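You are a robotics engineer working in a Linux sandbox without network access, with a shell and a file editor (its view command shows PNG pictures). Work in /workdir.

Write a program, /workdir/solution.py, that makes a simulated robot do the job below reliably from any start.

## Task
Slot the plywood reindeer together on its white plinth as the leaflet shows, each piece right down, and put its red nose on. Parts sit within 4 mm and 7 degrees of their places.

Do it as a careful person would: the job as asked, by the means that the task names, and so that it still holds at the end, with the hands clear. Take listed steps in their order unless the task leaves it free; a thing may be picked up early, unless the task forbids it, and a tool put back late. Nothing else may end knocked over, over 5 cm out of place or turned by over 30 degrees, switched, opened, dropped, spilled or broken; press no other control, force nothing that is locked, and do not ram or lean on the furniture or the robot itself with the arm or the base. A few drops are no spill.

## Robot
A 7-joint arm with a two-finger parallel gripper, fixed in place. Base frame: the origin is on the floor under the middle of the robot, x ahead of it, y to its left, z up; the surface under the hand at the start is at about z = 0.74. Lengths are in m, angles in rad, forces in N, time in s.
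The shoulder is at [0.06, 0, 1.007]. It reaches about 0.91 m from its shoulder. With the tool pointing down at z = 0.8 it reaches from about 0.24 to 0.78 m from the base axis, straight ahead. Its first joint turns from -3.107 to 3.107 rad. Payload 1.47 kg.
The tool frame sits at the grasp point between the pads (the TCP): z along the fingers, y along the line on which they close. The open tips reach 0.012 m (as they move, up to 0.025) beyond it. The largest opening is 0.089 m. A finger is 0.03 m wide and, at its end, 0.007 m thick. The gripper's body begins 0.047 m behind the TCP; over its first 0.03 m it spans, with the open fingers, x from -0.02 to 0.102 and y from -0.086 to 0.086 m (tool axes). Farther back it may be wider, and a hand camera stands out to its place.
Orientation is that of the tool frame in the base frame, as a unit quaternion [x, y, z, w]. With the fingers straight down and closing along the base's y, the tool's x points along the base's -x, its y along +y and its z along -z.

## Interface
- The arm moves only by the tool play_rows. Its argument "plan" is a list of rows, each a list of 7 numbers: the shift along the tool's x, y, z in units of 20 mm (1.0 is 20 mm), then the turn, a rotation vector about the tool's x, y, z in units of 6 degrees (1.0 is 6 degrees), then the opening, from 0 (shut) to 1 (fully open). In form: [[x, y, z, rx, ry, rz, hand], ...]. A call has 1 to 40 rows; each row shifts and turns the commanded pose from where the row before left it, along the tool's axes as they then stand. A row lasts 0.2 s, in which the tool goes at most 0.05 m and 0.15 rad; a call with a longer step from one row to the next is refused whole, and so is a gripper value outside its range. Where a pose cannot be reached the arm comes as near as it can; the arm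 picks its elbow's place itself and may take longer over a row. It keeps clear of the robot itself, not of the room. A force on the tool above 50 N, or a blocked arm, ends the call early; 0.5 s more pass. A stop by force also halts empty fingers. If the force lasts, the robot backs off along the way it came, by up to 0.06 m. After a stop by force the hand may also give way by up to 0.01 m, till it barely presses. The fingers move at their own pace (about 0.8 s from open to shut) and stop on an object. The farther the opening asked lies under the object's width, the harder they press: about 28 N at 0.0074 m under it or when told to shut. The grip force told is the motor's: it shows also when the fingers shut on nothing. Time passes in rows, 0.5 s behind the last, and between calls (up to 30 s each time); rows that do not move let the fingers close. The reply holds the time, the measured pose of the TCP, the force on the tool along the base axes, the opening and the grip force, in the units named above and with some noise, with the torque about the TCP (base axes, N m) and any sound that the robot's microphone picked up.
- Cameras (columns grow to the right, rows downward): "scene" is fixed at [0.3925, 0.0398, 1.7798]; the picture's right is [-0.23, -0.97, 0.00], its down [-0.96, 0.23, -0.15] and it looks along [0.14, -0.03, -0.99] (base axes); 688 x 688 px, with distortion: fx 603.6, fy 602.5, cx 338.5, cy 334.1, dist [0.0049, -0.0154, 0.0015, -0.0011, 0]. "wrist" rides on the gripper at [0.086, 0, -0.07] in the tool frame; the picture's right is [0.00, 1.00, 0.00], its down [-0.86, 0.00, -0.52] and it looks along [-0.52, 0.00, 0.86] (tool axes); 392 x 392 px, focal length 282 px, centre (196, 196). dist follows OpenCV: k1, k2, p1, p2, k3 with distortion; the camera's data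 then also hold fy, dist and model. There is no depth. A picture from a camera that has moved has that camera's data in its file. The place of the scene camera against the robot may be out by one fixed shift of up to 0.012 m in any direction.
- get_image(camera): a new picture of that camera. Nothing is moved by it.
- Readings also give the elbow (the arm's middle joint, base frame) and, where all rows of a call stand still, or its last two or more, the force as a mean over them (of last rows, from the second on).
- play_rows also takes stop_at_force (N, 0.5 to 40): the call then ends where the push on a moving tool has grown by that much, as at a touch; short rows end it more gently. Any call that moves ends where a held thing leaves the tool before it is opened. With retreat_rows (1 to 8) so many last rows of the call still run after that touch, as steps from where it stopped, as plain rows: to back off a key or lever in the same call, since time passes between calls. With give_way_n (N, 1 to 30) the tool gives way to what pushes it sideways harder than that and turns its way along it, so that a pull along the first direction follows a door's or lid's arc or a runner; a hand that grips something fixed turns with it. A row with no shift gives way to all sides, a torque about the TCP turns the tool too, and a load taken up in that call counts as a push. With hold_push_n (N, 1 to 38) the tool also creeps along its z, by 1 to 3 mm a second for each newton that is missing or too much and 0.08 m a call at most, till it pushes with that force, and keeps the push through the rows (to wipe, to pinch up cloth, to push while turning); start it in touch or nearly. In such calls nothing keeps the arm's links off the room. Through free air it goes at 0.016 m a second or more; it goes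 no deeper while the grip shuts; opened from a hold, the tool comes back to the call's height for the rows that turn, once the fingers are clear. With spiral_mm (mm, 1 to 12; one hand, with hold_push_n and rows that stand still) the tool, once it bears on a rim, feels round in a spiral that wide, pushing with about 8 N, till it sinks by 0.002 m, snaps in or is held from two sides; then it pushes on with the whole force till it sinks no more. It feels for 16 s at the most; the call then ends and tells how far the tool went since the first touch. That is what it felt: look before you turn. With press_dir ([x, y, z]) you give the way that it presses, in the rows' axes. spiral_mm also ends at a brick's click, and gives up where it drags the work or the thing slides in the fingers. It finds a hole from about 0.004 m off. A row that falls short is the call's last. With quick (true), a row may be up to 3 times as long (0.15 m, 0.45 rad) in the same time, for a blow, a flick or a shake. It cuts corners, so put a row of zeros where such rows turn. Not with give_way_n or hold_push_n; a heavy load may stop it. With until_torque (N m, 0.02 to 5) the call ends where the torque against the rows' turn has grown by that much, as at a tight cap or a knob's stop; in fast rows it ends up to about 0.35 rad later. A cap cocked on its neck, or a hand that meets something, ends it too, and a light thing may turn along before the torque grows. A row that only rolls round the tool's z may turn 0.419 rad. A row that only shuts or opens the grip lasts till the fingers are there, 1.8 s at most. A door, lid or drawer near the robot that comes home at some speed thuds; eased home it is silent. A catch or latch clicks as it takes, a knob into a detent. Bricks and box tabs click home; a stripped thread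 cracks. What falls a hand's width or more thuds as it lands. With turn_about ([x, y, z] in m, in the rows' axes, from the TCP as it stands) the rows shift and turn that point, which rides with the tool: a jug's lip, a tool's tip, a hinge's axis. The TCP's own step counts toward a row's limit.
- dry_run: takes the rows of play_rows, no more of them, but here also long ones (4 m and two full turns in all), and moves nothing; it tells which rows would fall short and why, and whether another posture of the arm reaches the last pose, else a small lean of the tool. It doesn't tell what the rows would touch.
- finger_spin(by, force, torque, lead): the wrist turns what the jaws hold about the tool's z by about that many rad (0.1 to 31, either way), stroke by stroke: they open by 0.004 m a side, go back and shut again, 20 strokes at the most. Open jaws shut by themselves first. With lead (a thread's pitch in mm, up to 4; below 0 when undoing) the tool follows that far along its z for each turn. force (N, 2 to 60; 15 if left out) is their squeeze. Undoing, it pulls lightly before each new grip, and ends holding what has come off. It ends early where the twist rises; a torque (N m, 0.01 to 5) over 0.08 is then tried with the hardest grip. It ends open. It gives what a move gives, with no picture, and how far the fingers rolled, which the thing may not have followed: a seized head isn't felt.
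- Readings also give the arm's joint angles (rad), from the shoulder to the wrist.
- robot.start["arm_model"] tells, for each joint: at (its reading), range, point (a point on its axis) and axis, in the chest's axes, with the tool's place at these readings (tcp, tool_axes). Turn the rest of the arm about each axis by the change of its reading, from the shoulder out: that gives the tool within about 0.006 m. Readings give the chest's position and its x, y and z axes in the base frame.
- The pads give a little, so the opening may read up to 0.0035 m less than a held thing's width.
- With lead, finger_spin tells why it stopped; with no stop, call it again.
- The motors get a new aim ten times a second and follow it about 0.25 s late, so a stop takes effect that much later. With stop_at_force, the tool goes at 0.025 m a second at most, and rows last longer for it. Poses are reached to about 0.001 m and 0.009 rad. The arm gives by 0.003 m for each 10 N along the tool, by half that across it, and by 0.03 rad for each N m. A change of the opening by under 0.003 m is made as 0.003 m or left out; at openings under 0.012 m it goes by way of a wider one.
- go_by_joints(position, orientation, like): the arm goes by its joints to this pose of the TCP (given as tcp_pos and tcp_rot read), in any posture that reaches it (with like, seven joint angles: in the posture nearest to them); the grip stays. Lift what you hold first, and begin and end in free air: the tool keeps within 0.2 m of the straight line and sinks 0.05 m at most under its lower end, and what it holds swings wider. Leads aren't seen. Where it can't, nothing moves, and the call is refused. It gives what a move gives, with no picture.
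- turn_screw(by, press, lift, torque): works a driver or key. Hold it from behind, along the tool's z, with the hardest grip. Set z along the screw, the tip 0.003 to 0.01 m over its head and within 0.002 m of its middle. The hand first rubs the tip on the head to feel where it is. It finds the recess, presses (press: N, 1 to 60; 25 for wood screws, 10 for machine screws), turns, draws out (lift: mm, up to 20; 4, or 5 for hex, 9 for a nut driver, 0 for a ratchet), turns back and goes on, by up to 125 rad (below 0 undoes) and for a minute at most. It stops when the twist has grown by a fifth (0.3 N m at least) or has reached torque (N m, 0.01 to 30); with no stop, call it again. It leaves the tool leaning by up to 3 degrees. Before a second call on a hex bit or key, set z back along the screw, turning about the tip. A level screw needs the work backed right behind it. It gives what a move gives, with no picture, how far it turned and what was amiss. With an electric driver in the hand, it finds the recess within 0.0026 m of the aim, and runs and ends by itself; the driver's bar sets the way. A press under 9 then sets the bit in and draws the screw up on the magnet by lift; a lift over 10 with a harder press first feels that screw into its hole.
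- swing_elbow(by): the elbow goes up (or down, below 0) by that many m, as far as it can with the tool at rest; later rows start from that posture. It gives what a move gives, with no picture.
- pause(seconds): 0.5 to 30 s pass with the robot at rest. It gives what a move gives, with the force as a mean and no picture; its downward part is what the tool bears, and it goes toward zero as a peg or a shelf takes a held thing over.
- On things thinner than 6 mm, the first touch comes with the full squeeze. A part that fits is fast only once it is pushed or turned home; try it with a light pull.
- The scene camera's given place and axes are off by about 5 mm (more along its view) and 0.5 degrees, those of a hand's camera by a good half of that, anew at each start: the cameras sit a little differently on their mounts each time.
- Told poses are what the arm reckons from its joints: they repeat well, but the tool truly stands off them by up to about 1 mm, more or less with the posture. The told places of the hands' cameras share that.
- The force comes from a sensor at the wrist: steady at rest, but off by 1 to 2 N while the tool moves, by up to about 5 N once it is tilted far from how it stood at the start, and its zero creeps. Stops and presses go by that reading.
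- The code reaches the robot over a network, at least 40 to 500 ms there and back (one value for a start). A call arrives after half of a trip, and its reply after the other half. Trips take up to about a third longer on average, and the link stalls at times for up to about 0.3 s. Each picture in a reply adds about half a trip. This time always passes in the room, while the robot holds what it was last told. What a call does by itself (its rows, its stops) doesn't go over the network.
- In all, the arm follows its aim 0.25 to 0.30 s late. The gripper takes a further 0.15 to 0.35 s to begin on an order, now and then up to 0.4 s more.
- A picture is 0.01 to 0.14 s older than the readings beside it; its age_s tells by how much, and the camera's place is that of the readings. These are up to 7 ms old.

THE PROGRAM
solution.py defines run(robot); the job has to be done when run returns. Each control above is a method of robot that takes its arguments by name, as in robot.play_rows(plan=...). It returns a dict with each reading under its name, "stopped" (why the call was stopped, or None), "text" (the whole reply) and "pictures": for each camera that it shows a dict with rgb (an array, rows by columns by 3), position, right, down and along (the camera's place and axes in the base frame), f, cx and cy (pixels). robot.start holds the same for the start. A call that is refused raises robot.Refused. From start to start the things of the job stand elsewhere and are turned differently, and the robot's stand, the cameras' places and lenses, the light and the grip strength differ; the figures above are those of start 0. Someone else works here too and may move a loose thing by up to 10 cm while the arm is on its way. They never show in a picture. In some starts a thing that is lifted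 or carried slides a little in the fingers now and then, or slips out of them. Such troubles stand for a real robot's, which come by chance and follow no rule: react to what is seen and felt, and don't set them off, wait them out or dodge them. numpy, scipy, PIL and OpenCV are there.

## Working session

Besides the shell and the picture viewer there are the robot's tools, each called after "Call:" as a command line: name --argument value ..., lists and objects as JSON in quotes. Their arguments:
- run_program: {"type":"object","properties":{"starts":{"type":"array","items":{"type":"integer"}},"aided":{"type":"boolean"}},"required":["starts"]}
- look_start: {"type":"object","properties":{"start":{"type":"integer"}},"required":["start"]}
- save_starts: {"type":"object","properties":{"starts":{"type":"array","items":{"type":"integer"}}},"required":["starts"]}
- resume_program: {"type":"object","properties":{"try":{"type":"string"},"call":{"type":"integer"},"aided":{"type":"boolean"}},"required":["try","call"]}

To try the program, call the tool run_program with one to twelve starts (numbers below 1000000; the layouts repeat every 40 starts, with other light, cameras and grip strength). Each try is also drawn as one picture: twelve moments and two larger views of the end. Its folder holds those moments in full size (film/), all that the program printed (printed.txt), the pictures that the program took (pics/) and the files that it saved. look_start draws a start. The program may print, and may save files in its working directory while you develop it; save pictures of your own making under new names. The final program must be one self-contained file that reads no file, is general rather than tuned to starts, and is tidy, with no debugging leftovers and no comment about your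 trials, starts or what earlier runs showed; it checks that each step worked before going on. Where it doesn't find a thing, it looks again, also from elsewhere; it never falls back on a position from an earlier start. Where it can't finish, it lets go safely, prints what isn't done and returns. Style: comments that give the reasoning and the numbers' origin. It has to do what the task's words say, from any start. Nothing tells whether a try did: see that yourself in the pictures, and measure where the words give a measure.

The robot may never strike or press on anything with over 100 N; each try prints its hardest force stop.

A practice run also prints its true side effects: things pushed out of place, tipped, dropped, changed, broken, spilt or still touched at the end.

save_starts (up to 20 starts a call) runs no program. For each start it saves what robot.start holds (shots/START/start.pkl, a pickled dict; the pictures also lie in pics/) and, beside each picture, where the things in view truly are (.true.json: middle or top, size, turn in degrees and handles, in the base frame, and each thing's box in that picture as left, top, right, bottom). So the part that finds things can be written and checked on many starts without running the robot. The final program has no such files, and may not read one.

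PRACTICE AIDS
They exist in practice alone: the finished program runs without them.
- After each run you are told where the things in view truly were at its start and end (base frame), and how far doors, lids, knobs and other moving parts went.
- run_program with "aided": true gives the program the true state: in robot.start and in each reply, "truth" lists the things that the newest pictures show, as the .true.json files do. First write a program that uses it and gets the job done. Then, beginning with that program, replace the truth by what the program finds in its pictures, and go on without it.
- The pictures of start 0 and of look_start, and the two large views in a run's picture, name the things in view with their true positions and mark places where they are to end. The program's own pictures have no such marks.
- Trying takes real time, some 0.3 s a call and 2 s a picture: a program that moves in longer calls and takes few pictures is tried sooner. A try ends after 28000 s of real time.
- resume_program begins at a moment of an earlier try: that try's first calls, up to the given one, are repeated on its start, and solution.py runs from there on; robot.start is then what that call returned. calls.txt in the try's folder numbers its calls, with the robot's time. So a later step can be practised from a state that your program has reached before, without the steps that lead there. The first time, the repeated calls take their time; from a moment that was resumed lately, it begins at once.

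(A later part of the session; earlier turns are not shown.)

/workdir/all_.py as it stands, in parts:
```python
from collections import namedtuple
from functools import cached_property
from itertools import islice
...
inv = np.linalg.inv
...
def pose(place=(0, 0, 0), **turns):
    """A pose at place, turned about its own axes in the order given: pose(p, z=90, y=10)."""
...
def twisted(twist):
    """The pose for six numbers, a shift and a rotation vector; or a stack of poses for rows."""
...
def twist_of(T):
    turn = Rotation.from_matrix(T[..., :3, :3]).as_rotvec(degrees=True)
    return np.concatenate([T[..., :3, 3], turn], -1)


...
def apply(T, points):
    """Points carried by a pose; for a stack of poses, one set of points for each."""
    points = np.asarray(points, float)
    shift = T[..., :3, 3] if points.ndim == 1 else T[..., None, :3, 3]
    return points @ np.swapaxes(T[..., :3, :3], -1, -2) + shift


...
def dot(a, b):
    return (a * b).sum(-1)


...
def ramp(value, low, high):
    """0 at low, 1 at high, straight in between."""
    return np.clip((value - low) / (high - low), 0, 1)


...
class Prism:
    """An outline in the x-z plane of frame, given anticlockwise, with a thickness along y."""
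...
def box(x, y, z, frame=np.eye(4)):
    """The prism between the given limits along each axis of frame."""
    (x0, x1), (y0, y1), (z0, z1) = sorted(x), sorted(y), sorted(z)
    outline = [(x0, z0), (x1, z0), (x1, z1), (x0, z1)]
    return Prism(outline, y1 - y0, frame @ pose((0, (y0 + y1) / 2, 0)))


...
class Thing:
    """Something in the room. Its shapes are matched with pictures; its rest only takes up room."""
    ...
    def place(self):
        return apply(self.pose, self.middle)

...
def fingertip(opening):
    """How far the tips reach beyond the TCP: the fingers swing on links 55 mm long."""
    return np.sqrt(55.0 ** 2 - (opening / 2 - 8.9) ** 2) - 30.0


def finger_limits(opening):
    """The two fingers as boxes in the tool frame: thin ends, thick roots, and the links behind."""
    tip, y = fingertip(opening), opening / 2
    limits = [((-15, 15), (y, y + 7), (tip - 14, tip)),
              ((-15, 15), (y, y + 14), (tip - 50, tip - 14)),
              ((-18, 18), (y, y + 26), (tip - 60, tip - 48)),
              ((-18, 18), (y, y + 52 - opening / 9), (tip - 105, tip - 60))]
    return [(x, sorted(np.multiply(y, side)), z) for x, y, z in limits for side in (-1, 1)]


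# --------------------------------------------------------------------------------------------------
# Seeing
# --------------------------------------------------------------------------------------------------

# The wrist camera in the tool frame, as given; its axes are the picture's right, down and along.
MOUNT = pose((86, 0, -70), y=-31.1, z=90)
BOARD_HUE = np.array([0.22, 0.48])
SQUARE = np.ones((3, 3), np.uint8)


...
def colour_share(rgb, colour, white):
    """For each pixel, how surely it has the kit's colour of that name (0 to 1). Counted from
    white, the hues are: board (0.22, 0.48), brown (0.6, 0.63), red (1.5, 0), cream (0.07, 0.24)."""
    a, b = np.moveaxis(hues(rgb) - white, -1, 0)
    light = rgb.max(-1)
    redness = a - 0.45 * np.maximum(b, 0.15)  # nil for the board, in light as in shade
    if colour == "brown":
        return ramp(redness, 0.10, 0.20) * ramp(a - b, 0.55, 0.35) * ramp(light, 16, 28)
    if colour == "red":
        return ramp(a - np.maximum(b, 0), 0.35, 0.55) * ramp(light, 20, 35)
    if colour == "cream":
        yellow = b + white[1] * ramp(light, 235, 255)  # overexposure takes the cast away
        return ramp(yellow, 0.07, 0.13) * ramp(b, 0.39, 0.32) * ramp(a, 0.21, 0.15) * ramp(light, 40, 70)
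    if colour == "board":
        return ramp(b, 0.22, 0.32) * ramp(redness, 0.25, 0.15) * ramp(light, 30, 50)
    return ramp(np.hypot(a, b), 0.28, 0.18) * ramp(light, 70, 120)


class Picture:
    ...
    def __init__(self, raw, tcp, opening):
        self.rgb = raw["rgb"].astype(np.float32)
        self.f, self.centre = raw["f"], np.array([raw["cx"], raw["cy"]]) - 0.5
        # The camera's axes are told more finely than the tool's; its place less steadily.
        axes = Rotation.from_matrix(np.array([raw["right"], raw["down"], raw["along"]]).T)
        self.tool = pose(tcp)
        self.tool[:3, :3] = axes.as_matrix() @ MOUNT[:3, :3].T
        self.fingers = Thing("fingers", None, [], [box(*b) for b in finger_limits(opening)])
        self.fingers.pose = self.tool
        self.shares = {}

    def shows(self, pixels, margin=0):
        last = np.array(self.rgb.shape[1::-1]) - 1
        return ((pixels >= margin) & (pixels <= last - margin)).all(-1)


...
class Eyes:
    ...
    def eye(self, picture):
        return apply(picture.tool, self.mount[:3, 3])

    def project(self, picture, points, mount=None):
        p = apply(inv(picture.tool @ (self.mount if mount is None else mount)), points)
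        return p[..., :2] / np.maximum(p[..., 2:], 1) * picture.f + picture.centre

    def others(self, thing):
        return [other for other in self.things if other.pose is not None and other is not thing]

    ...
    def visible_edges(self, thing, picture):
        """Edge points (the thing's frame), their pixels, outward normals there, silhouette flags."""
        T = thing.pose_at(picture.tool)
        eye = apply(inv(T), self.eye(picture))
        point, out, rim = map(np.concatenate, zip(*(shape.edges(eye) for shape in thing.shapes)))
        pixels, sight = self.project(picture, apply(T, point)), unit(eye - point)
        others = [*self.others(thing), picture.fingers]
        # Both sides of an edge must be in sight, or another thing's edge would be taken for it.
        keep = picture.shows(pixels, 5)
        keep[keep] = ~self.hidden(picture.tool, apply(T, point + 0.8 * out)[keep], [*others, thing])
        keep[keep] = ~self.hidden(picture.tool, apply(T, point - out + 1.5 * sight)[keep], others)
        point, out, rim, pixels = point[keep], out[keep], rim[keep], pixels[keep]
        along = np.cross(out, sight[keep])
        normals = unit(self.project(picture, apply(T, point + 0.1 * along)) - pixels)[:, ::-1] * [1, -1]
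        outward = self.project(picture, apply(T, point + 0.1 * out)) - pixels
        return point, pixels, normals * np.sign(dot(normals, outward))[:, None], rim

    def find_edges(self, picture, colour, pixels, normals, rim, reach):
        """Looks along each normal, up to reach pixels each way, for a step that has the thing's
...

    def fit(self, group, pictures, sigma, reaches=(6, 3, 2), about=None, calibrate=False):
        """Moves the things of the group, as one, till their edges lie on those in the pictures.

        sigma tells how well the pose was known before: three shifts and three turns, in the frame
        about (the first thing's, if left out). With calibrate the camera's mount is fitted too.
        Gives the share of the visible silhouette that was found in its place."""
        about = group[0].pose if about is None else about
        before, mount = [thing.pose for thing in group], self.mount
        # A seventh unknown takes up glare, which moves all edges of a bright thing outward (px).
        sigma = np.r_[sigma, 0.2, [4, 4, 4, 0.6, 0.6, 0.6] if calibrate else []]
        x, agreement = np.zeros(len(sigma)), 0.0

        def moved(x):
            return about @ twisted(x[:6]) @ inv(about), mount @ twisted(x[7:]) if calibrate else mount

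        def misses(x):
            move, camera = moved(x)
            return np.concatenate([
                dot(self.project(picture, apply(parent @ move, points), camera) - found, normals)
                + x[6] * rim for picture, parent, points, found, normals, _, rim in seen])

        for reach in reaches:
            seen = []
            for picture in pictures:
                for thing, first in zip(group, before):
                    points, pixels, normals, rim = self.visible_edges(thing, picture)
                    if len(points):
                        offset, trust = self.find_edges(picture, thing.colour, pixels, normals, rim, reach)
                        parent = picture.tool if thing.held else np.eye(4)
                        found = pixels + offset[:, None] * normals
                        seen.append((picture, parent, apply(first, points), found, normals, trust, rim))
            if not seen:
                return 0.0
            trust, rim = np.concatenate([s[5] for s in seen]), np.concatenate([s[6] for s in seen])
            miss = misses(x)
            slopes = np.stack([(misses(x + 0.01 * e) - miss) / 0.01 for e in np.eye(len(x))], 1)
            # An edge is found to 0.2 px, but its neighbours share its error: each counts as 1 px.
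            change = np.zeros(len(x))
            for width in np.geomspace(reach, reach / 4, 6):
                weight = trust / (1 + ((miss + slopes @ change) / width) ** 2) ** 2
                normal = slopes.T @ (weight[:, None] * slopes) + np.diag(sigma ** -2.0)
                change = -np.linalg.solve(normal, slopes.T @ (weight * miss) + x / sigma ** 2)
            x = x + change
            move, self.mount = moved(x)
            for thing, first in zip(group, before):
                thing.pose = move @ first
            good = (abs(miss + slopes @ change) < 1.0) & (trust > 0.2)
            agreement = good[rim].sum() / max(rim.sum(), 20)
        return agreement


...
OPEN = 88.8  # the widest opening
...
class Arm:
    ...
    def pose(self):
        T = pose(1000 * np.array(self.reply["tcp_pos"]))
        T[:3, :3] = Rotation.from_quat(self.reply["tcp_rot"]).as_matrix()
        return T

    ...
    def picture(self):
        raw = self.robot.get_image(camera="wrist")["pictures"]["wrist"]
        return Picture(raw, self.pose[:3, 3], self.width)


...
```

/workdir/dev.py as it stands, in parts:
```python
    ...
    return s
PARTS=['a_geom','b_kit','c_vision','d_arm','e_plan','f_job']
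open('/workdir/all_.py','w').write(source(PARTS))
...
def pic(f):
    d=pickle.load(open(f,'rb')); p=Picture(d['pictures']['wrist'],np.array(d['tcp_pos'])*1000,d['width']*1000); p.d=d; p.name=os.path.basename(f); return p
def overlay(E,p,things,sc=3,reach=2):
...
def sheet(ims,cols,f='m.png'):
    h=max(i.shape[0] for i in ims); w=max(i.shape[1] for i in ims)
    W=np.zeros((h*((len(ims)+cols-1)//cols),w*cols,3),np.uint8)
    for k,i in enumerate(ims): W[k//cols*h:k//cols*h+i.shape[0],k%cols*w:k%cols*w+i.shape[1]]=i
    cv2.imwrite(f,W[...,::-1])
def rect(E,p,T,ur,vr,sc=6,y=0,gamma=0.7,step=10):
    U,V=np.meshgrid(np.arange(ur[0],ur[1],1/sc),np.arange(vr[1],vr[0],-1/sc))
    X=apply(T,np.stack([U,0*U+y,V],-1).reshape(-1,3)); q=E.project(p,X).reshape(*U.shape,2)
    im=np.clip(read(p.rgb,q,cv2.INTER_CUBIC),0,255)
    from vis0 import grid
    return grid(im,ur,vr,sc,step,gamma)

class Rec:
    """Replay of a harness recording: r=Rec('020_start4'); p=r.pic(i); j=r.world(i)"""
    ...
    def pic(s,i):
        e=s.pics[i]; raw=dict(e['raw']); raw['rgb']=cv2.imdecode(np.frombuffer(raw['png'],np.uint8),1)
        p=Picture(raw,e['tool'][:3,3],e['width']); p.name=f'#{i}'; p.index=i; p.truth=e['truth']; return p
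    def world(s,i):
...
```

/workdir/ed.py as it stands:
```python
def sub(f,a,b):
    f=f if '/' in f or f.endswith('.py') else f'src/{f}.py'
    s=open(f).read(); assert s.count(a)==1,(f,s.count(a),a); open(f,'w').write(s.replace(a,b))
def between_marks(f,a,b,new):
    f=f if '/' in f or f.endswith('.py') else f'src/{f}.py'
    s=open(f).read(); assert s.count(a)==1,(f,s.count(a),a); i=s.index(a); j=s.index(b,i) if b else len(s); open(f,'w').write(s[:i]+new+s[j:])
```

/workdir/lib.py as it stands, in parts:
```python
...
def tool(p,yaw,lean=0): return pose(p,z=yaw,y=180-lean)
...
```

View /workdir/m.png

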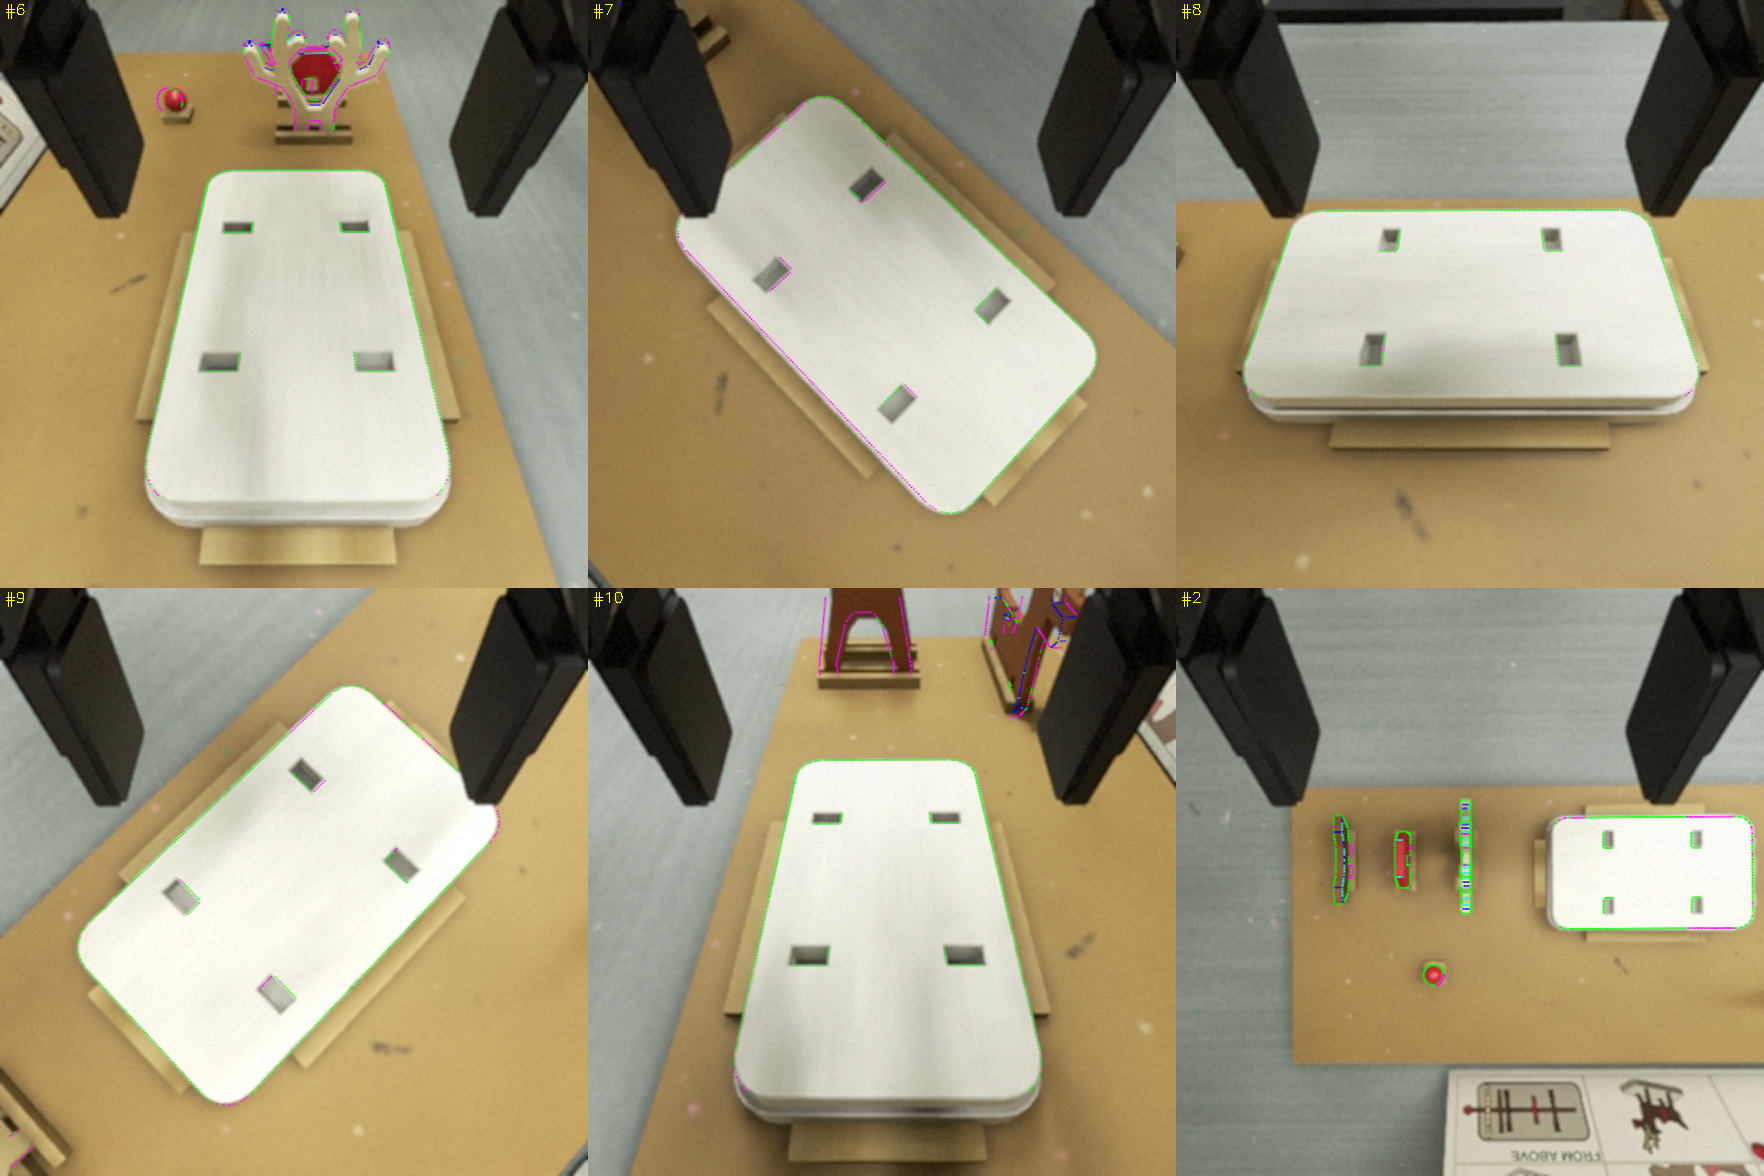

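```bash
cd /workdir; cat > t15.py <<'E'
from dev import *
for name in sys.argv[1:]:
  r=Rec(name); j=r.world(11); E=j.eyes; pl=j.plinth
  tr=[x for e in r.pics for x in (e['truth'] or []) if 'plinth' in x['name']][0]; true=pose((*(np.array(tr['centre'][:2])*1000),775),z=-90)
  print(name)
  for i in range(11):
    p=r.pic(i); e=r.pics[i]; raw=e['raw']; E.mount=MOUNT; pl.pose=true; E.things=[pl]
    told=pose(np.array(raw['position'])*1000); told[:3,:3]=np.array([raw['right'],raw['down'],raw['along']]).T
    a=E.fit([pl],[p],[1e-3]*6,(10,5,2,2),calibrate=True)
    print(i,'age',raw.get('age_s'),'told cam vs tool',twist_of(inv(e['tool']@MOUNT)@told),'fit',round(a,2),twist_of(inv(MOUNT)@E.mount), raw['f'])
E
python3 t15.py 021_start21 021_start8 021_start0
```

```text
021_start21
0 age 0.022 told cam vs tool [ 1.16 -0.03 -0.63 -0.13 -0.07  0.16] fit 0.0 [-0.  0.  0.  0. -0.  0.] 281.5
1 age 0.038 told cam vs tool [ 0.8  -0.52 -0.27 -0.15 -0.04  0.08] fit 0.87 [ 0.74 -0.83  0.1   0.13  0.13  0.14] 281.5
2 age 0.034 told cam vs tool [ 0.99 -0.37 -0.63 -0.06 -0.07  0.08] fit 0.99 [-0.45 -0.76 -0.09  0.1  -0.2  -0.27] 281.5
3 age 0.03 told cam vs tool [ 0.78  0.07 -0.59 -0.06 -0.02  0.01] fit 0.97 [ 0.01 -0.11 -2.73  0.17  0.04 -0.16] 281.5
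4 age 0.026 told cam vs tool [ 0.78  0.04 -0.34 -0.06  0.04  0.15] fit 0.95 [ 0.75 -0.68  1.49  0.03  0.44  0.3 ] 281.5
5 age 0.032 told cam vs tool [ 1.19 -0.54 -0.39 -0.13 -0.09  0.11] fit 0.97 [ 0.94 -0.75 -1.04  0.27  0.24  0.07] 281.5
6 age 0.031 told cam vs tool [ 0.31  0.62  0.5   0.02 -0.16 -0.02] fit 0.99 [ 0.94 -1.65 -4.78 -0.48  0.34  0.14] 281.5
7 age 0.05 told cam vs tool [ 0.81  0.33 -0.56 -0.07 -0.1   0.08] fit 0.96 [-2.69 -1.44 -4.05 -0.19  0.73 -0.07] 281.5
8 age 0.036 told cam vs tool [ 1.15 -0.    0.03 -0.07 -0.04  0.1 ] fit 0.99 [-1.15  0.17 -4.71  0.12  0.51  0.21] 281.5
9 age 0.045 told cam vs tool [ 0.51 -0.82 -0.48 -0.02  0.03  0.07] fit 0.96 [ 1.28  0.34 -5.78  0.12 -0.33 -0.08] 281.5
10 age 0.041 told cam vs tool [ 0.07 -0.56 -0.89 -0.1   0.    0.04] fit 0.98 [ 0.37  1.25 -4.48  0.11  0.12 -0.11] 281.5
021_start8
0 age 0.028 told cam vs tool [ 1.06 -0.47 -0.58 -0.03  0.01  0.05] fit 0.89 [ 2.43  0.55  2.32 -0.09  0.15  0.05] 281.5
1 age 0.028 told cam vs tool [ 0.54 -0.43 -0.57 -0.09  0.1   0.04] fit 0.99 [ 0.15  0.97 -2.3  -0.03  0.34  0.08] 281.5
2 age 0.048 told cam vs tool [ 1.12 -0.63 -0.47 -0.06  0.01 -0.02] fit 1.0 [-2.27  1.67 -1.9  -0.14  0.72 -0.06] 281.5
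3 age 0.048 told cam vs tool [ 0.88 -0.52 -0.63 -0.03 -0.01 -0.02] fit 0.98 [ 1.73  1.44 -4.98 -0.07  0.13 -0.26] 281.5
4 age 0.034 told cam vs tool [ 1.16 -0.82 -0.49 -0.05  0.05  0.06] fit 0.98 [ 0.14  1.37  1.31 -0.16 -0.09  0.06] 281.5
5 age 0.034 told cam vs tool [ 0.7  -0.67 -0.44 -0.07  0.09 -0.  ] fit 0.1 [-0.16  0.28  0.   -0.05 -0.03 -0.04] 281.5
6 age 0.05 told cam vs tool [-0.15 -0.72 -1.02 -0.02 -0.07 -0.01] fit 0.99 [ 2.21  2.58 -5.1   0.    0.17 -0.05] 281.5
7 age 0.036 told cam vs tool [ 0.51 -1.12 -0.85 -0.05  0.04  0.08] fit 0.97 [ 4.28  1.94 -5.36 -0.14 -0.27 -0.12] 281.5
8 age 0.023 told cam vs tool [ 0.87 -0.36 -0.66 -0.06  0.09  0.08] fit 0.99 [ 2.01  2.82 -5.16  0.09  0.09 -0.16] 281.5
9 age 0.019 told cam vs tool [ 1.24  0.39 -0.54 -0.01 -0.01  0.12] fit 0.94 [-0.06  2.65 -5.46  0.06  0.53 -0.07] 281.5
10 age 0.039 told cam vs tool [ 0.44  0.62 -0.03 -0.13 -0.15  0.1 ] fit 0.98 [ 2.38  2.09 -5.17  0.    0.1  -0.12] 281.5
021_start0
0 age 0.028 told cam vs tool [ 0.75 -1.06 -0.64  0.01  0.05 -0.06] fit 0.35 [-1.63 -0.37  0.07  0.05 -0.27  0.05] 281.5
1 age 0.039 told cam vs tool [ 0.86 -0.93 -0.31 -0.05 -0.01  0.04] fit 1.0 [ 0.33 -0.11 -0.14  0.04  0.09  0.04] 281.5
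2 age 0.026 told cam vs tool [ 0.95 -0.63 -0.14 -0.06  0.07 -0.  ] fit 0.96 [-0.32 -0.24  4.56  0.05 -0.02 -0.12] 281.5
3 age 0.026 told cam vs tool [ 0.93 -0.83 -0.53 -0.05 -0.01 -0.02] fit 0.98 [ 1.55 -1.23  4.48  0.05  0.08 -0.01] 281.5
4 age 0.036 told cam vs tool [ 1.24 -0.76 -0.42 -0.01  0.04  0.03] fit 0.99 [ 1.88  0.51  7.19  0.02  0.33 -0.33] 281.5
5 age 0.033 told cam vs tool [ 0.88 -0.83 -0.56 -0.03  0.07 -0.02] fit 0.85 [ 1.52  0.05 -0.94  0.04  0.36  0.11] 281.5
6 age 0.041 told cam vs tool [ 0.49  0.45  0.23 -0.12 -0.03 -0.01] fit 0.99 [ 1.25 -1.2   0.53 -0.08 -0.04 -0.05] 281.5
7 age 0.028 told cam vs tool [ 0.86  0.45 -0.41  0.02  0.02  0.05] fit 0.95 [-1.09  0.11  0.35  0.1   0.45 -0.01] 281.5
8 age 0.025 told cam vs tool [ 0.94 -0.55 -0.91 -0.07  0.04  0.06] fit 0.99 [ 1.28 -0.93  0.4  -0.09  0.05 -0.01] 281.5
9 age 0.032 told cam vs tool [ 0.11 -1.04 -0.3  -0.04  0.1   0.02] fit 0.96 [ 3.15 -1.06  0.6  -0.13 -0.34 -0.11] 281.5
10 age 0.039 told cam vs tool [-1.02 -0.73 -0.76 -0.    0.07 -0.02] fit 0.99 [ 1.46 -1.45  0.41 -0.16 -0.02 -0.09] 281.5
```

```bash
cd /workdir; cat > t15.py <<'E'
from dev import *
for name in sys.argv[1:]:
  r=Rec(name); A=[];B=[]
  for i,e in enumerate(r.pics):
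    raw=e['raw']; p=r.pic(i)
    d=np.array(raw['position'])*1000-apply(p.tool,MOUNT[:3,3])
    if i<14: print(i,np.array(raw['position'])*1000,e['tool'][:3,3],'world',d,'tool',d@p.tool[:3,:3],twist_of(inv(e['tool'])@p.tool)[3:])
    A.append(np.c_[np.eye(3),p.tool[:3,:3]]); B.append(d)
  A=np.vstack(A);B=np.concatenate(B); x=np.linalg.lstsq(A,B,rcond=None)[0]; print(name,x,(A@x-B).std(),B.std())
E
python3 t15.py 021_start21 | head -20;  python3 t15.py 021_start8 021_start0 021_start1 021_start3| grep start
```

```text
0 [ 590.6 -375.  1201.5] [ 553.1 -374.2 1096.5] world [-0.21 -0.93  0.72] tool [ 0.2   0.93 -0.72] [-0.02 -0.13  0.17]
1 [ 469.7 -226.5 1200.3] [ 431.9 -225.6 1095.6] world [ 0.24 -0.68  0.37] tool [ 0.4   0.68 -0.19] [-0.01 -0.15  0.09]
2 [ 591.1  -75.3 1201. ] [ 553.   -74.6 1096.1] world [ 0.25 -0.81  0.67] tool [ 0.57  0.81 -0.44] [ 0.02 -0.06  0.1 ]
3 [ 469.3   73.6 1200. ] [ 432.3   74.2 1094.9] world [-0.19 -0.74  0.64] tool [ 0.17  0.74 -0.64] [ 0.01 -0.06  0.02]
4 [ 589.9  224.6 1201.6] [ 552.2  225.9 1097. ] world [-0.14 -0.77  0.37] tool [ 0.07  0.76 -0.39] [-0.11 -0.06  0.1 ]
5 [ 470.3  373.9 1199.6] [ 432.7  375.3 1094.7] world [ 0.29 -0.95  0.48] tool [ 0.5   0.95 -0.26] [ 0.02 -0.13  0.15]
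6 [582.1 248.3 932.4] [581.7 153.2 876.7] world [ 0.04 -0.77 -0.02] tool [-0.76  0.04  0.14] [0.14 0.02 0.07]
7 [602.4 131.3 982. ] [565.8  95.4 883.2] world [ 0.14 -0.66  0.67] tool [-0.08  0.57 -0.76] [ 0.05 -0.07  0.12]
8 [704.7 109.9 944.4] [613.9 110.7 880.8] world [-0.09 -1.01  0.08] tool [-0.1   1.01 -0.07] [-0.01 -0.07  0.11]
9 [602.5  89.2 980.7] [566.3 126.7 882. ] world [ 0.22 -0.96  0.38] tool [ 0.92  0.52 -0.02] [-0.06 -0.02  0.05]
10 [581.2 -28.6 932.7] [581.   68.3 876.7] world [-0.05 -0.91  0.49] tool [ 0.82  0.05 -0.62] [-0.03 -0.1   0.03]
11 [612.5 362.7 983.9] [574.  431.6 904.5] world [-0.01 -1.17  0.49] tool [ 1.06  0.59 -0.38] [-0.02 -0.03  0.01]
12 [506.7 546.2 956.3] [554.9 464.3 900.2] world [-0.36 -0.82 -0.16] tool [-0.49 -0.72  0.24] [0.05 0.04 0.16]
13 [653.2 428.7 952.4] [567.2 432.5 882. ] world [ 0.1  -0.67  0.35] tool [ 0.12  0.67 -0.35] [-0.   -0.19  0.06]
021_start21 [-0.03 -0.92  0.34  0.18 -0.16 -0.1 ] 0.17261501420188588 0.5539010826317063
021_start8 [ 0.26 -1.03  0.44  0.23 -0.06  0.08] 0.15416133548042207 0.672548859707737
021_start0 [ 0.48 -0.94  0.36  0.24  0.02 -0.02] 0.1700519026417509 0.716064680675824
021_start1 [ 1.21  0.24  0.48  0.2   0.03 -0.02] 0.1866119924240292 0.510086618288126
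021_start3 [-0.84 -0.21  0.18  0.27 -0.07 -0.1 ] 0.161624177123297 0.4684332008555713
```

```bash
cd /workdir; python3 - <<'E'
from ed import *
between_marks('c_vision','    def fit(self',None,'''    def fit(self, group, pictures, sigma, reaches=(6, 3, 2), about=None, calibrate=False):
        """Moves the things of the group, as one, till their edges lie on those in the pictures.

        sigma tells how well the pose was known before: three shifts and three turns, in the frame
        about (the first thing's, if left out). With calibrate the camera's mount is fitted too.
        Gives the share of the visible silhouette that was found in its place."""
        about = group[0].pose if about is None else about
        before, mount = [thing.pose for thing in group], self.mount
        # Further unknowns: glare, which moves all edges of a bright thing outward (px); the mount;
        # and the arm's own error, which shifts each of several pictures in its own way.
        sigma = np.r_[sigma, 0.2, MOUNT_ERROR if calibrate else []]
        common, several = len(sigma), len(pictures) > 1
        sigma = np.r_[sigma, np.full(3 * len(pictures), ARM_ERROR if several else 1e-3)]
        x, agreement = np.zeros(len(sigma)), 0.0

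        def moved(x):
            return (about @ twisted(x[:6]) @ inv(about),
                    mount @ twisted(x[7:13]) if calibrate else mount)

        def misses(x):
            move, camera = moved(x)
            return np.concatenate([
                dot(self.project(view, apply(parent @ move, points), camera) - found, normals)
                for view, parent, points, found, normals in seen]) + x[6] * rim

        for reach in reaches:
            seen, marks = [], []
            for index, shift in enumerate(x[common:].reshape(-1, 3)):
                view = pictures[index].shifted(-about[:3, :3] @ shift)
                for thing, first in zip(group, before):
                    points, pixels, normals, rim = self.visible_edges(thing, view)
                    if len(points):
                        offset, trust = self.find_edges(view, thing.colour, pixels, normals, rim, reach)
                        seen.append((view, view.tool if thing.held else np.eye(4), apply(first, points),
                                     pixels + offset[:, None] * normals, normals))
                        marks.append(np.c_[trust, rim, np.full(len(rim), index)])
            if not seen:
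                return 0.0
            trust, rim, source = np.vstack(marks).T
            miss = misses(x)
            slopes = np.stack([(misses(x + 0.01 * e) - miss) / 0.01 for e in np.eye(len(x))[:common]], 1)
            slopes = np.hstack([slopes, *(slopes[:, :3] * (source == index)[:, None]
                                          for index in range(len(pictures)))])
            # An edge is found to 0.2 px, but its neighbours share its error: each counts as 1 px.
            change = np.zeros(len(x))
            for width in np.geomspace(reach, reach / 4, 6):
                weight = trust / (1 + ((miss + slopes @ change) / width) ** 2) ** 2
                normal = slopes.T @ (weight[:, None] * slopes) + np.diag(sigma ** -2.0)
                change = -np.linalg.solve(normal, slopes.T @ (weight * miss) + x / sigma ** 2)
            x = x + change
            move, self.mount = moved(x)
            for thing, first in zip(group, before):
                thing.pose = move @ first
            good = (abs(miss + slopes @ change) < 1.0) & (trust > 0.2)
            agreement = good @ rim / max(rim.sum(), 20)
        return agreement
''')
sub('c_vision','''BOARD_HUE =''','''MOUNT_ERROR = [2, 2, 4, 0.2, 0.2, 0.2]  # how far it may truly be off that, along and about its axes
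ARM_ERROR = 0.5  # the tool stands off its told place by up to 1 mm
BOARD_HUE =''')
sub('c_vision','''    def shows(self''','''    def shifted(self, shift):
        """The same picture, taken as if from a slightly different place."""
        other = copy(self)
        other.tool = pose(shift) @ self.tool
        return other

    def shows(self''')
sub('c_vision','''        self.fingers.pose = self.tool
''','''        self.fingers.pose, self.fingers.held = np.eye(4), True
''')
sub('a_geom','from functools','from copy import copy\nfrom functools')
E
cat > t15.py <<'E'
from dev import *
for name in sys.argv[1:]:
  r=Rec(name); ps=[r.pic(i) for i in range(11)]
  for use in (ps[6:],ps):
    j=r.world(6); E=j.eyes; pl=j.plinth
    tr=[x for e in r.pics for x in (e['truth'] or []) if 'plinth' in x['name']][0]; true=pose((*(np.array(tr['centre'][:2])*1000),775),z=-90)
    t0=time.time(); a=E.fit([pl],use,[5,5,5,.1,.1,2],(10,5,2,2),calibrate=True)
    print(name,round(a,2),'mount',twist_of(inv(MOUNT)@E.mount),'plinth',pl.pose[:3,3]-true[:3,3],twist_of(inv(true)@pl.pose)[3:],round(time.time()-t0,1))
E
python3 t15.py 021_start{21,8,0,1,2,3} 020_start4
```

```text
021_start21 0.98 mount [ 0.66 -0.41 -4.12 -0.09  0.11  0.17] plinth [-0.62 -0.55 -1.37] [-0.11  0.24 -0.2 ] 0.2
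021_start21 0.98 mount [ 0.58 -0.65 -3.63 -0.03  0.12 -0.01] plinth [-0.57 -0.61 -2.31] [-0.11  0.24 -0.03] 0.4
021_start8 0.97 mount [ 2.58  2.39 -5.2   0.05  0.03 -0.05] plinth [ 0.29 -0.19 -0.77] [-0.04 -0.03 -0.08] 0.2
021_start8 0.98 mount [ 2.61  2.47 -5.29  0.08  0.03 -0.09] plinth [ 0.3  -0.2  -1.03] [-0.04 -0.02 -0.05] 0.4
021_start0 0.97 mount [ 1.33 -0.59 -0.59 -0.08 -0.02 -0.02] plinth [0.27 0.07 0.46] [-0.03 -0.01 -0.04] 0.2
021_start0 0.97 mount [ 1.42 -0.95  0.47 -0.   -0.04 -0.03] plinth [ 0.17  0.1  -0.93] [-0.02 -0.   -0.03] 0.3
021_start1 0.98 mount [ 0.67 -1.69 -3.26  0.18 -0.01 -0.01] plinth [ 0.14 -0.23 -0.38] [-0.05  0.02 -0.03] 0.2
021_start1 0.98 mount [ 0.58 -1.69 -3.17  0.25  0.01  0.02] plinth [ 0.13 -0.22 -1.19] [-0.03  0.02 -0.04] 0.3
021_start2 0.97 mount [ 1.87 -2.1  -2.08 -0.06  0.06  0.  ] plinth [ 0.53 -0.1   0.17] [-0.   -0.01  0.29] 0.2
021_start2 0.97 mount [ 2.33 -1.99 -2.24 -0.04 -0.06  0.28] plinth [ 0.54 -0.06 -0.04] [ 0.   -0.03  0.01] 0.3
021_start3 0.97 mount [ 0.7   0.68  1.58 -0.01 -0.11 -0.06] plinth [0.28 0.41 0.88] [0.   0.04 0.04] 0.2
021_start3 0.98 mount [ 0.72  0.28  2.7   0.08 -0.11 -0.05] plinth [ 0.18  0.42 -0.7 ] [0.03 0.04 0.03] 0.3
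020_start4 0.97 mount [ 2.79  2.4  -4.51  0.08 -0.   -0.01] plinth [ 0.15 -0.9  -0.64] [-0.05 -0.07  0.25] 0.2
020_start4 0.98 mount [ 3.4   2.26 -4.21  0.12 -0.17  0.28] plinth [ 0.16 -0.91 -1.31] [-0.04 -0.07 -0.09] 0.3
```

```bash
cd /workdir; cat > t16.py <<'E'
from dev import *
ims=[]
for name in ['021_start0','021_start2','021_start8']:
  r=Rec(name); ps=[r.pic(i) for i in range(11)]; j=r.world(6); E=j.eyes
  E.fit([j.plinth],ps[6:],[5,5,5,.03,.03,2],(10,5,2,2),calibrate=True)
  p=ps[7]; p.rgb=np.mean([q.rgb for q in ps[1:5]],0); print(r.pics[7]['width'],fingertip(88.8))
  for y in (44.4,-44.4):
    ims.append(rect(E,p,p.tool,(-25,25),(-35,20),10,y,0.45,5))
sheet(ims,3)
E
python3 t16.py
```

```text
88.8 12.008927622589937
88.8 12.008927622589937
88.9 12.008927622589937
```

View /workdir/m.png

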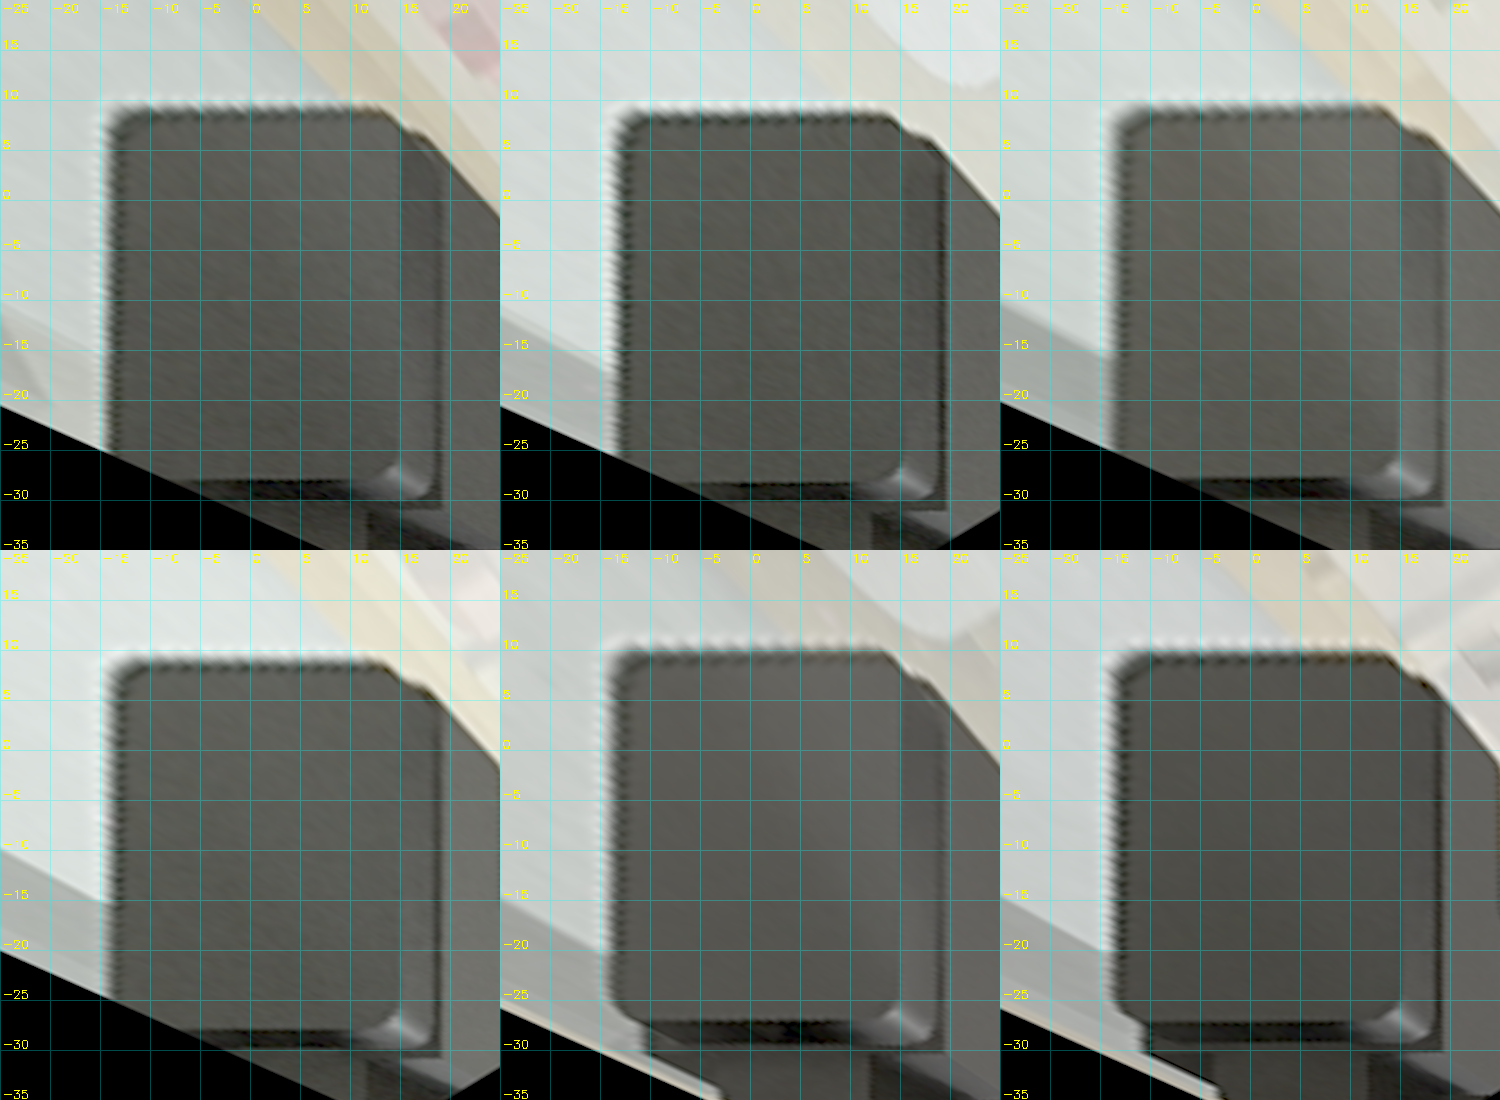

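```bash
cd /workdir; cat > t16.py <<'E'
from dev import *
ims=[]
for name in ['021_start0','021_start8']:
  r=Rec(name); ps=[r.pic(i) for i in range(11)]; j=r.world(6); E=j.eyes
  E.fit([j.plinth],ps[6:],[5,5,5,.03,.03,2],(10,5,2,2),calibrate=True)
  p=ps[7]; p.rgb=np.mean([q.rgb for q in ps[1:6]],0)
  for z in (90,-90):
    ims.append(rect(E,p,p.tool@pose((15,0,0),z=z),(30,70),(-45,20),11,0,0.4,5))
sheet(ims,4)
E
python3 t16.py
```

```text
(no output)
```

View /workdir/m.png

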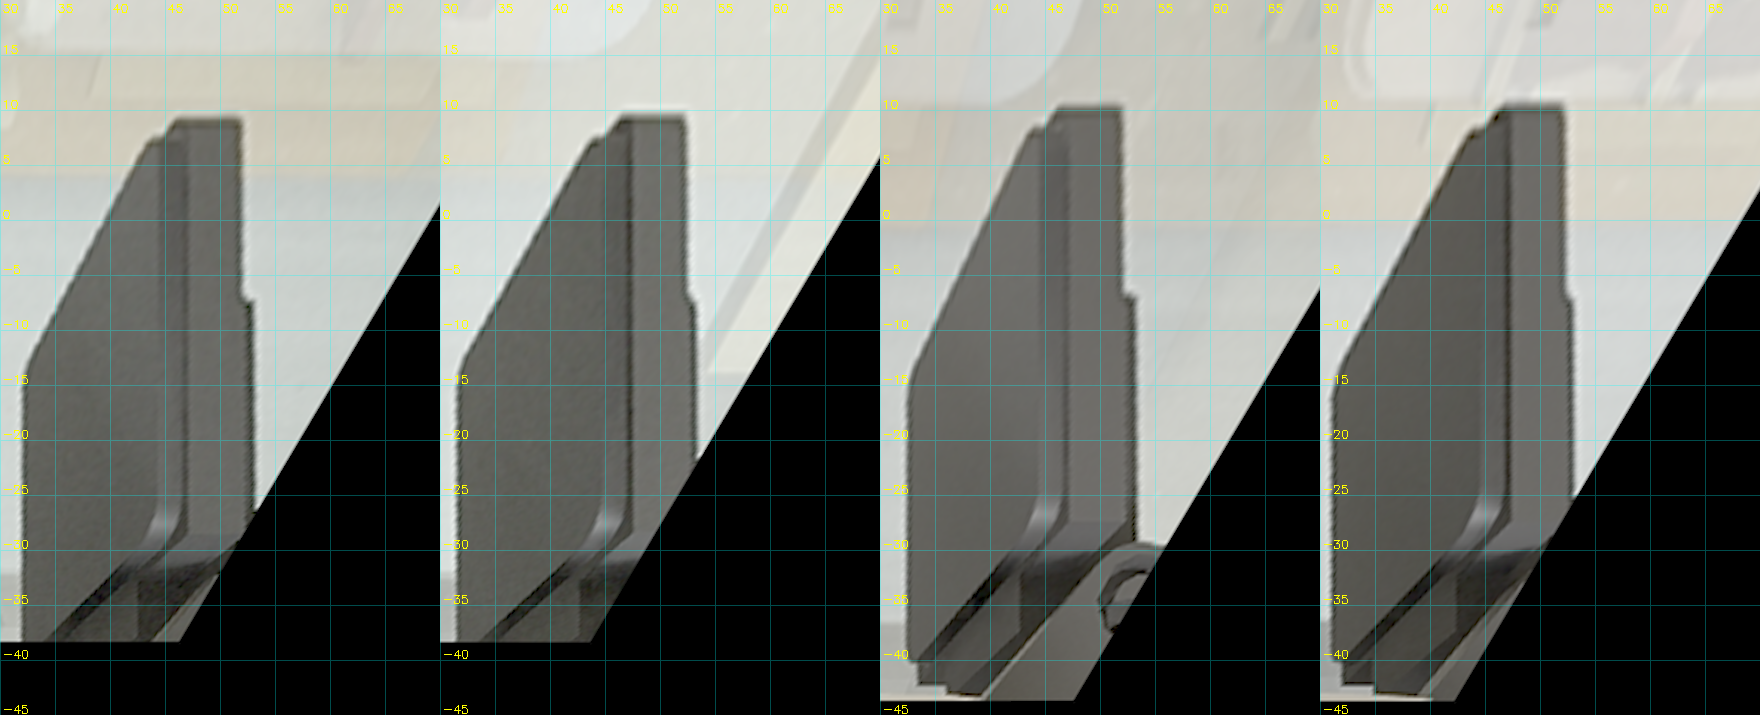

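```bash
cd /workdir; python3 - <<'E'
from ed import *
sub('b_kit','''    return [(x, sorted(np.multiply(y, side)), z) for x, y, z in limits for side in (-1, 1)]
''','''    return [(x, sorted(np.multiply(y, side)), z) for x, y, z in limits for side in (-1, 1)]


def make_fingers(opening):
    """The fingers as the wrist camera sees them; their ends show 2.3 mm short of their reach."""
    profile = np.array([(0, -50), (8.3, -50), (8.3, -16.7), (7.3, -16.7), (7.3, 0), (0, 0)])
    profile += (opening / 2, fingertip(opening) - 2.3)
    ends = [Prism(profile, 28.8, pose(z=side), bevel=0, creases=False) for side in (-90, 90)]
    fingers = Thing("fingers", "black", ends, [box(*limits) for limits in finger_limits(opening)[4:]])
    fingers.pose, fingers.held = np.eye(4), True
    return fingers
''')
sub('c_vision','''        self.fingers = Thing("fingers", None, [], [box(*b) for b in finger_limits(opening)])
        self.fingers.pose, self.fingers.held = np.eye(4), True
''','''        self.fingers = make_fingers(opening)
''')
sub('c_vision','''    if colour == "board":
''','''    if colour == "black":
        return ramp(light, 80, 50)
    if colour == "board":
''')
sub('c_vision','''        others = [*self.others(thing), picture.fingers]
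''','''        others = [other for other in (*self.others(thing), picture.fingers) if other is not thing]
''')
sub('c_vision','''    def fit(self''','''    def calibrate(self, pictures):
        """The camera sits up to 5 mm off its given place. The open fingers, which stand still in
        all pictures, seem to be off by as much the other way. Gives the share of edges that agree."""
        still = copy(pictures[0])
        still.rgb, still.shares = np.mean([picture.rgb for picture in pictures], 0), {}
        still.fingers, self.mount = make_fingers(OPEN), MOUNT
        agreement = self.fit([still.fingers], [still], MOUNT_ERROR, (24, 12, 5, 2, 2), about=MOUNT)
        self.mount = inv(still.fingers.pose) @ MOUNT
        return agreement

    def fit(self''')
E
cat > t15.py <<'E'
from dev import *
ims=[]
for name in sys.argv[1:]:
  r=Rec(name); ps=[r.pic(i) for i in range(11)]
  j=r.world(6); E=j.eyes; pl=j.plinth
  tr=[x for e in r.pics for x in (e['truth'] or []) if 'plinth' in x['name']][0]; true=pose((*(np.array(tr['centre'][:2])*1000),774.8),z=-90)
  a=E.fit([pl],ps[6:],[5,5,5,.03,.03,2],(10,5,2,2),calibrate=True); m0=E.mount
  print(name,round(a,2),'mount',twist_of(inv(MOUNT)@E.mount),'plinth',pl.pose[:3,3]-true[:3,3],twist_of(inv(true)@pl.pose)[5:])
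  a=E.calibrate(ps[:6]); s=f'   fingers {a:.2f} {twist_of(inv(MOUNT)@E.mount)} diff at tip {apply(E.mount@inv(m0),[0,0,10])-[0,0,10]}'
  for use in (ps[6:],ps[:6]):
    a=E.fit([pl],use,[5,5,5,.03,.03,2],(6,3,2)); s+=f' | {a:.2f} {pl.pose[:3,3]-true[:3,3]} {twist_of(inv(true)@pl.pose)[5]:.2f}'
  print(s); ims.append(overlay(E,ps[2],[ps[2].fingers],2)[:330])
sheet(ims[:4],2)
E
python3 t15.py 021_start{21,8,0,1,2,3} 020_start4
```

```text
021_start21 0.98 mount [ 0.43 -0.39 -4.2  -0.09  0.17  0.22] plinth [-0.66 -0.47 -1.15] [-0.21]
   fingers 1.00 [ 0.68  0.47 -3.32  0.02  0.09  0.13] diff at tip [-1.03  0.13  0.48] | 0.98 [-0.95 -0.36 -1.54] -0.18 | 0.98 [-1.19 -0.6  -3.07] -0.12
021_start8 0.97 mount [ 2.58  2.41 -5.21  0.06  0.03 -0.05] plinth [ 0.28 -0.19 -0.56] [-0.08]
   fingers 0.92 [ 2.46  3.1  -4.71 -0.07  0.09 -0.05] diff at tip [-1.04  0.   -0.11] | 0.97 [-0.31 -0.26 -0.11] -0.06 | 0.98 [-1.52 -0.69 -1.33] -0.05
021_start0 0.97 mount [ 1.32 -0.55 -0.61 -0.07 -0.02 -0.02] plinth [0.25 0.07 0.65] [-0.04]
   fingers 1.00 [ 1.26  0.04  0.67  0.    0.05 -0.08] diff at tip [-1.07  0.11  0.9 ] | 0.97 [-0.04  0.   -0.2 ] 0.05 | 0.97 [-1.12 -0.45  0.03] 0.01
021_start1 0.98 mount [ 0.73 -1.7  -3.34  0.18 -0.02 -0.01] plinth [ 0.14 -0.26 -0.14] [-0.03]
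   fingers 0.97 [ 0.54 -1.19 -2.52  0.04  0.01 -0.  ] diff at tip [-1.06 -0.14  0.22] | 0.98 [-0.45 -0.22  0.  ] -0.03 | 0.97 [-2.2  -0.06 -1.78] -0.02
021_start2 0.97 mount [ 1.8  -2.1  -2.09 -0.07  0.08  0.02] plinth [ 0.53 -0.06  0.37] [0.29]
   fingers 0.93 [ 1.91 -1.46 -1.16  0.02  0.08  0.15] diff at tip [-0.9   0.03  0.6 ] | 0.97 [ 0.29 -0.13 -0.19] 0.18 | 0.95 [ 0.45 -0.74 -0.86] 0.20
021_start3 0.98 mount [ 0.62  0.75  1.62  0.01 -0.09 -0.05] plinth [0.26 0.45 1.02] [0.04]
   fingers 1.00 [ 0.53  1.08  3.08 -0.06 -0.01 -0.05] diff at tip [-1.14  0.06  0.97] | 0.98 [-0.22  0.36  0.38] 0.09 | 0.99 [-2.07 -0.23 -0.38] 0.07
020_start4 0.97 mount [ 2.92  2.38 -4.66  0.07 -0.03 -0.03] plinth [ 0.13 -0.98 -0.37] [0.25]
   fingers 0.92 [ 2.67  2.66 -3.49 -0.04  0.13  0.12] diff at tip [-1.01 -0.    0.7 ] | 0.97 [-0.34 -1.19 -0.66] 0.20 | 0.95 [-1.64 -2.8  -1.88] 0.10
```

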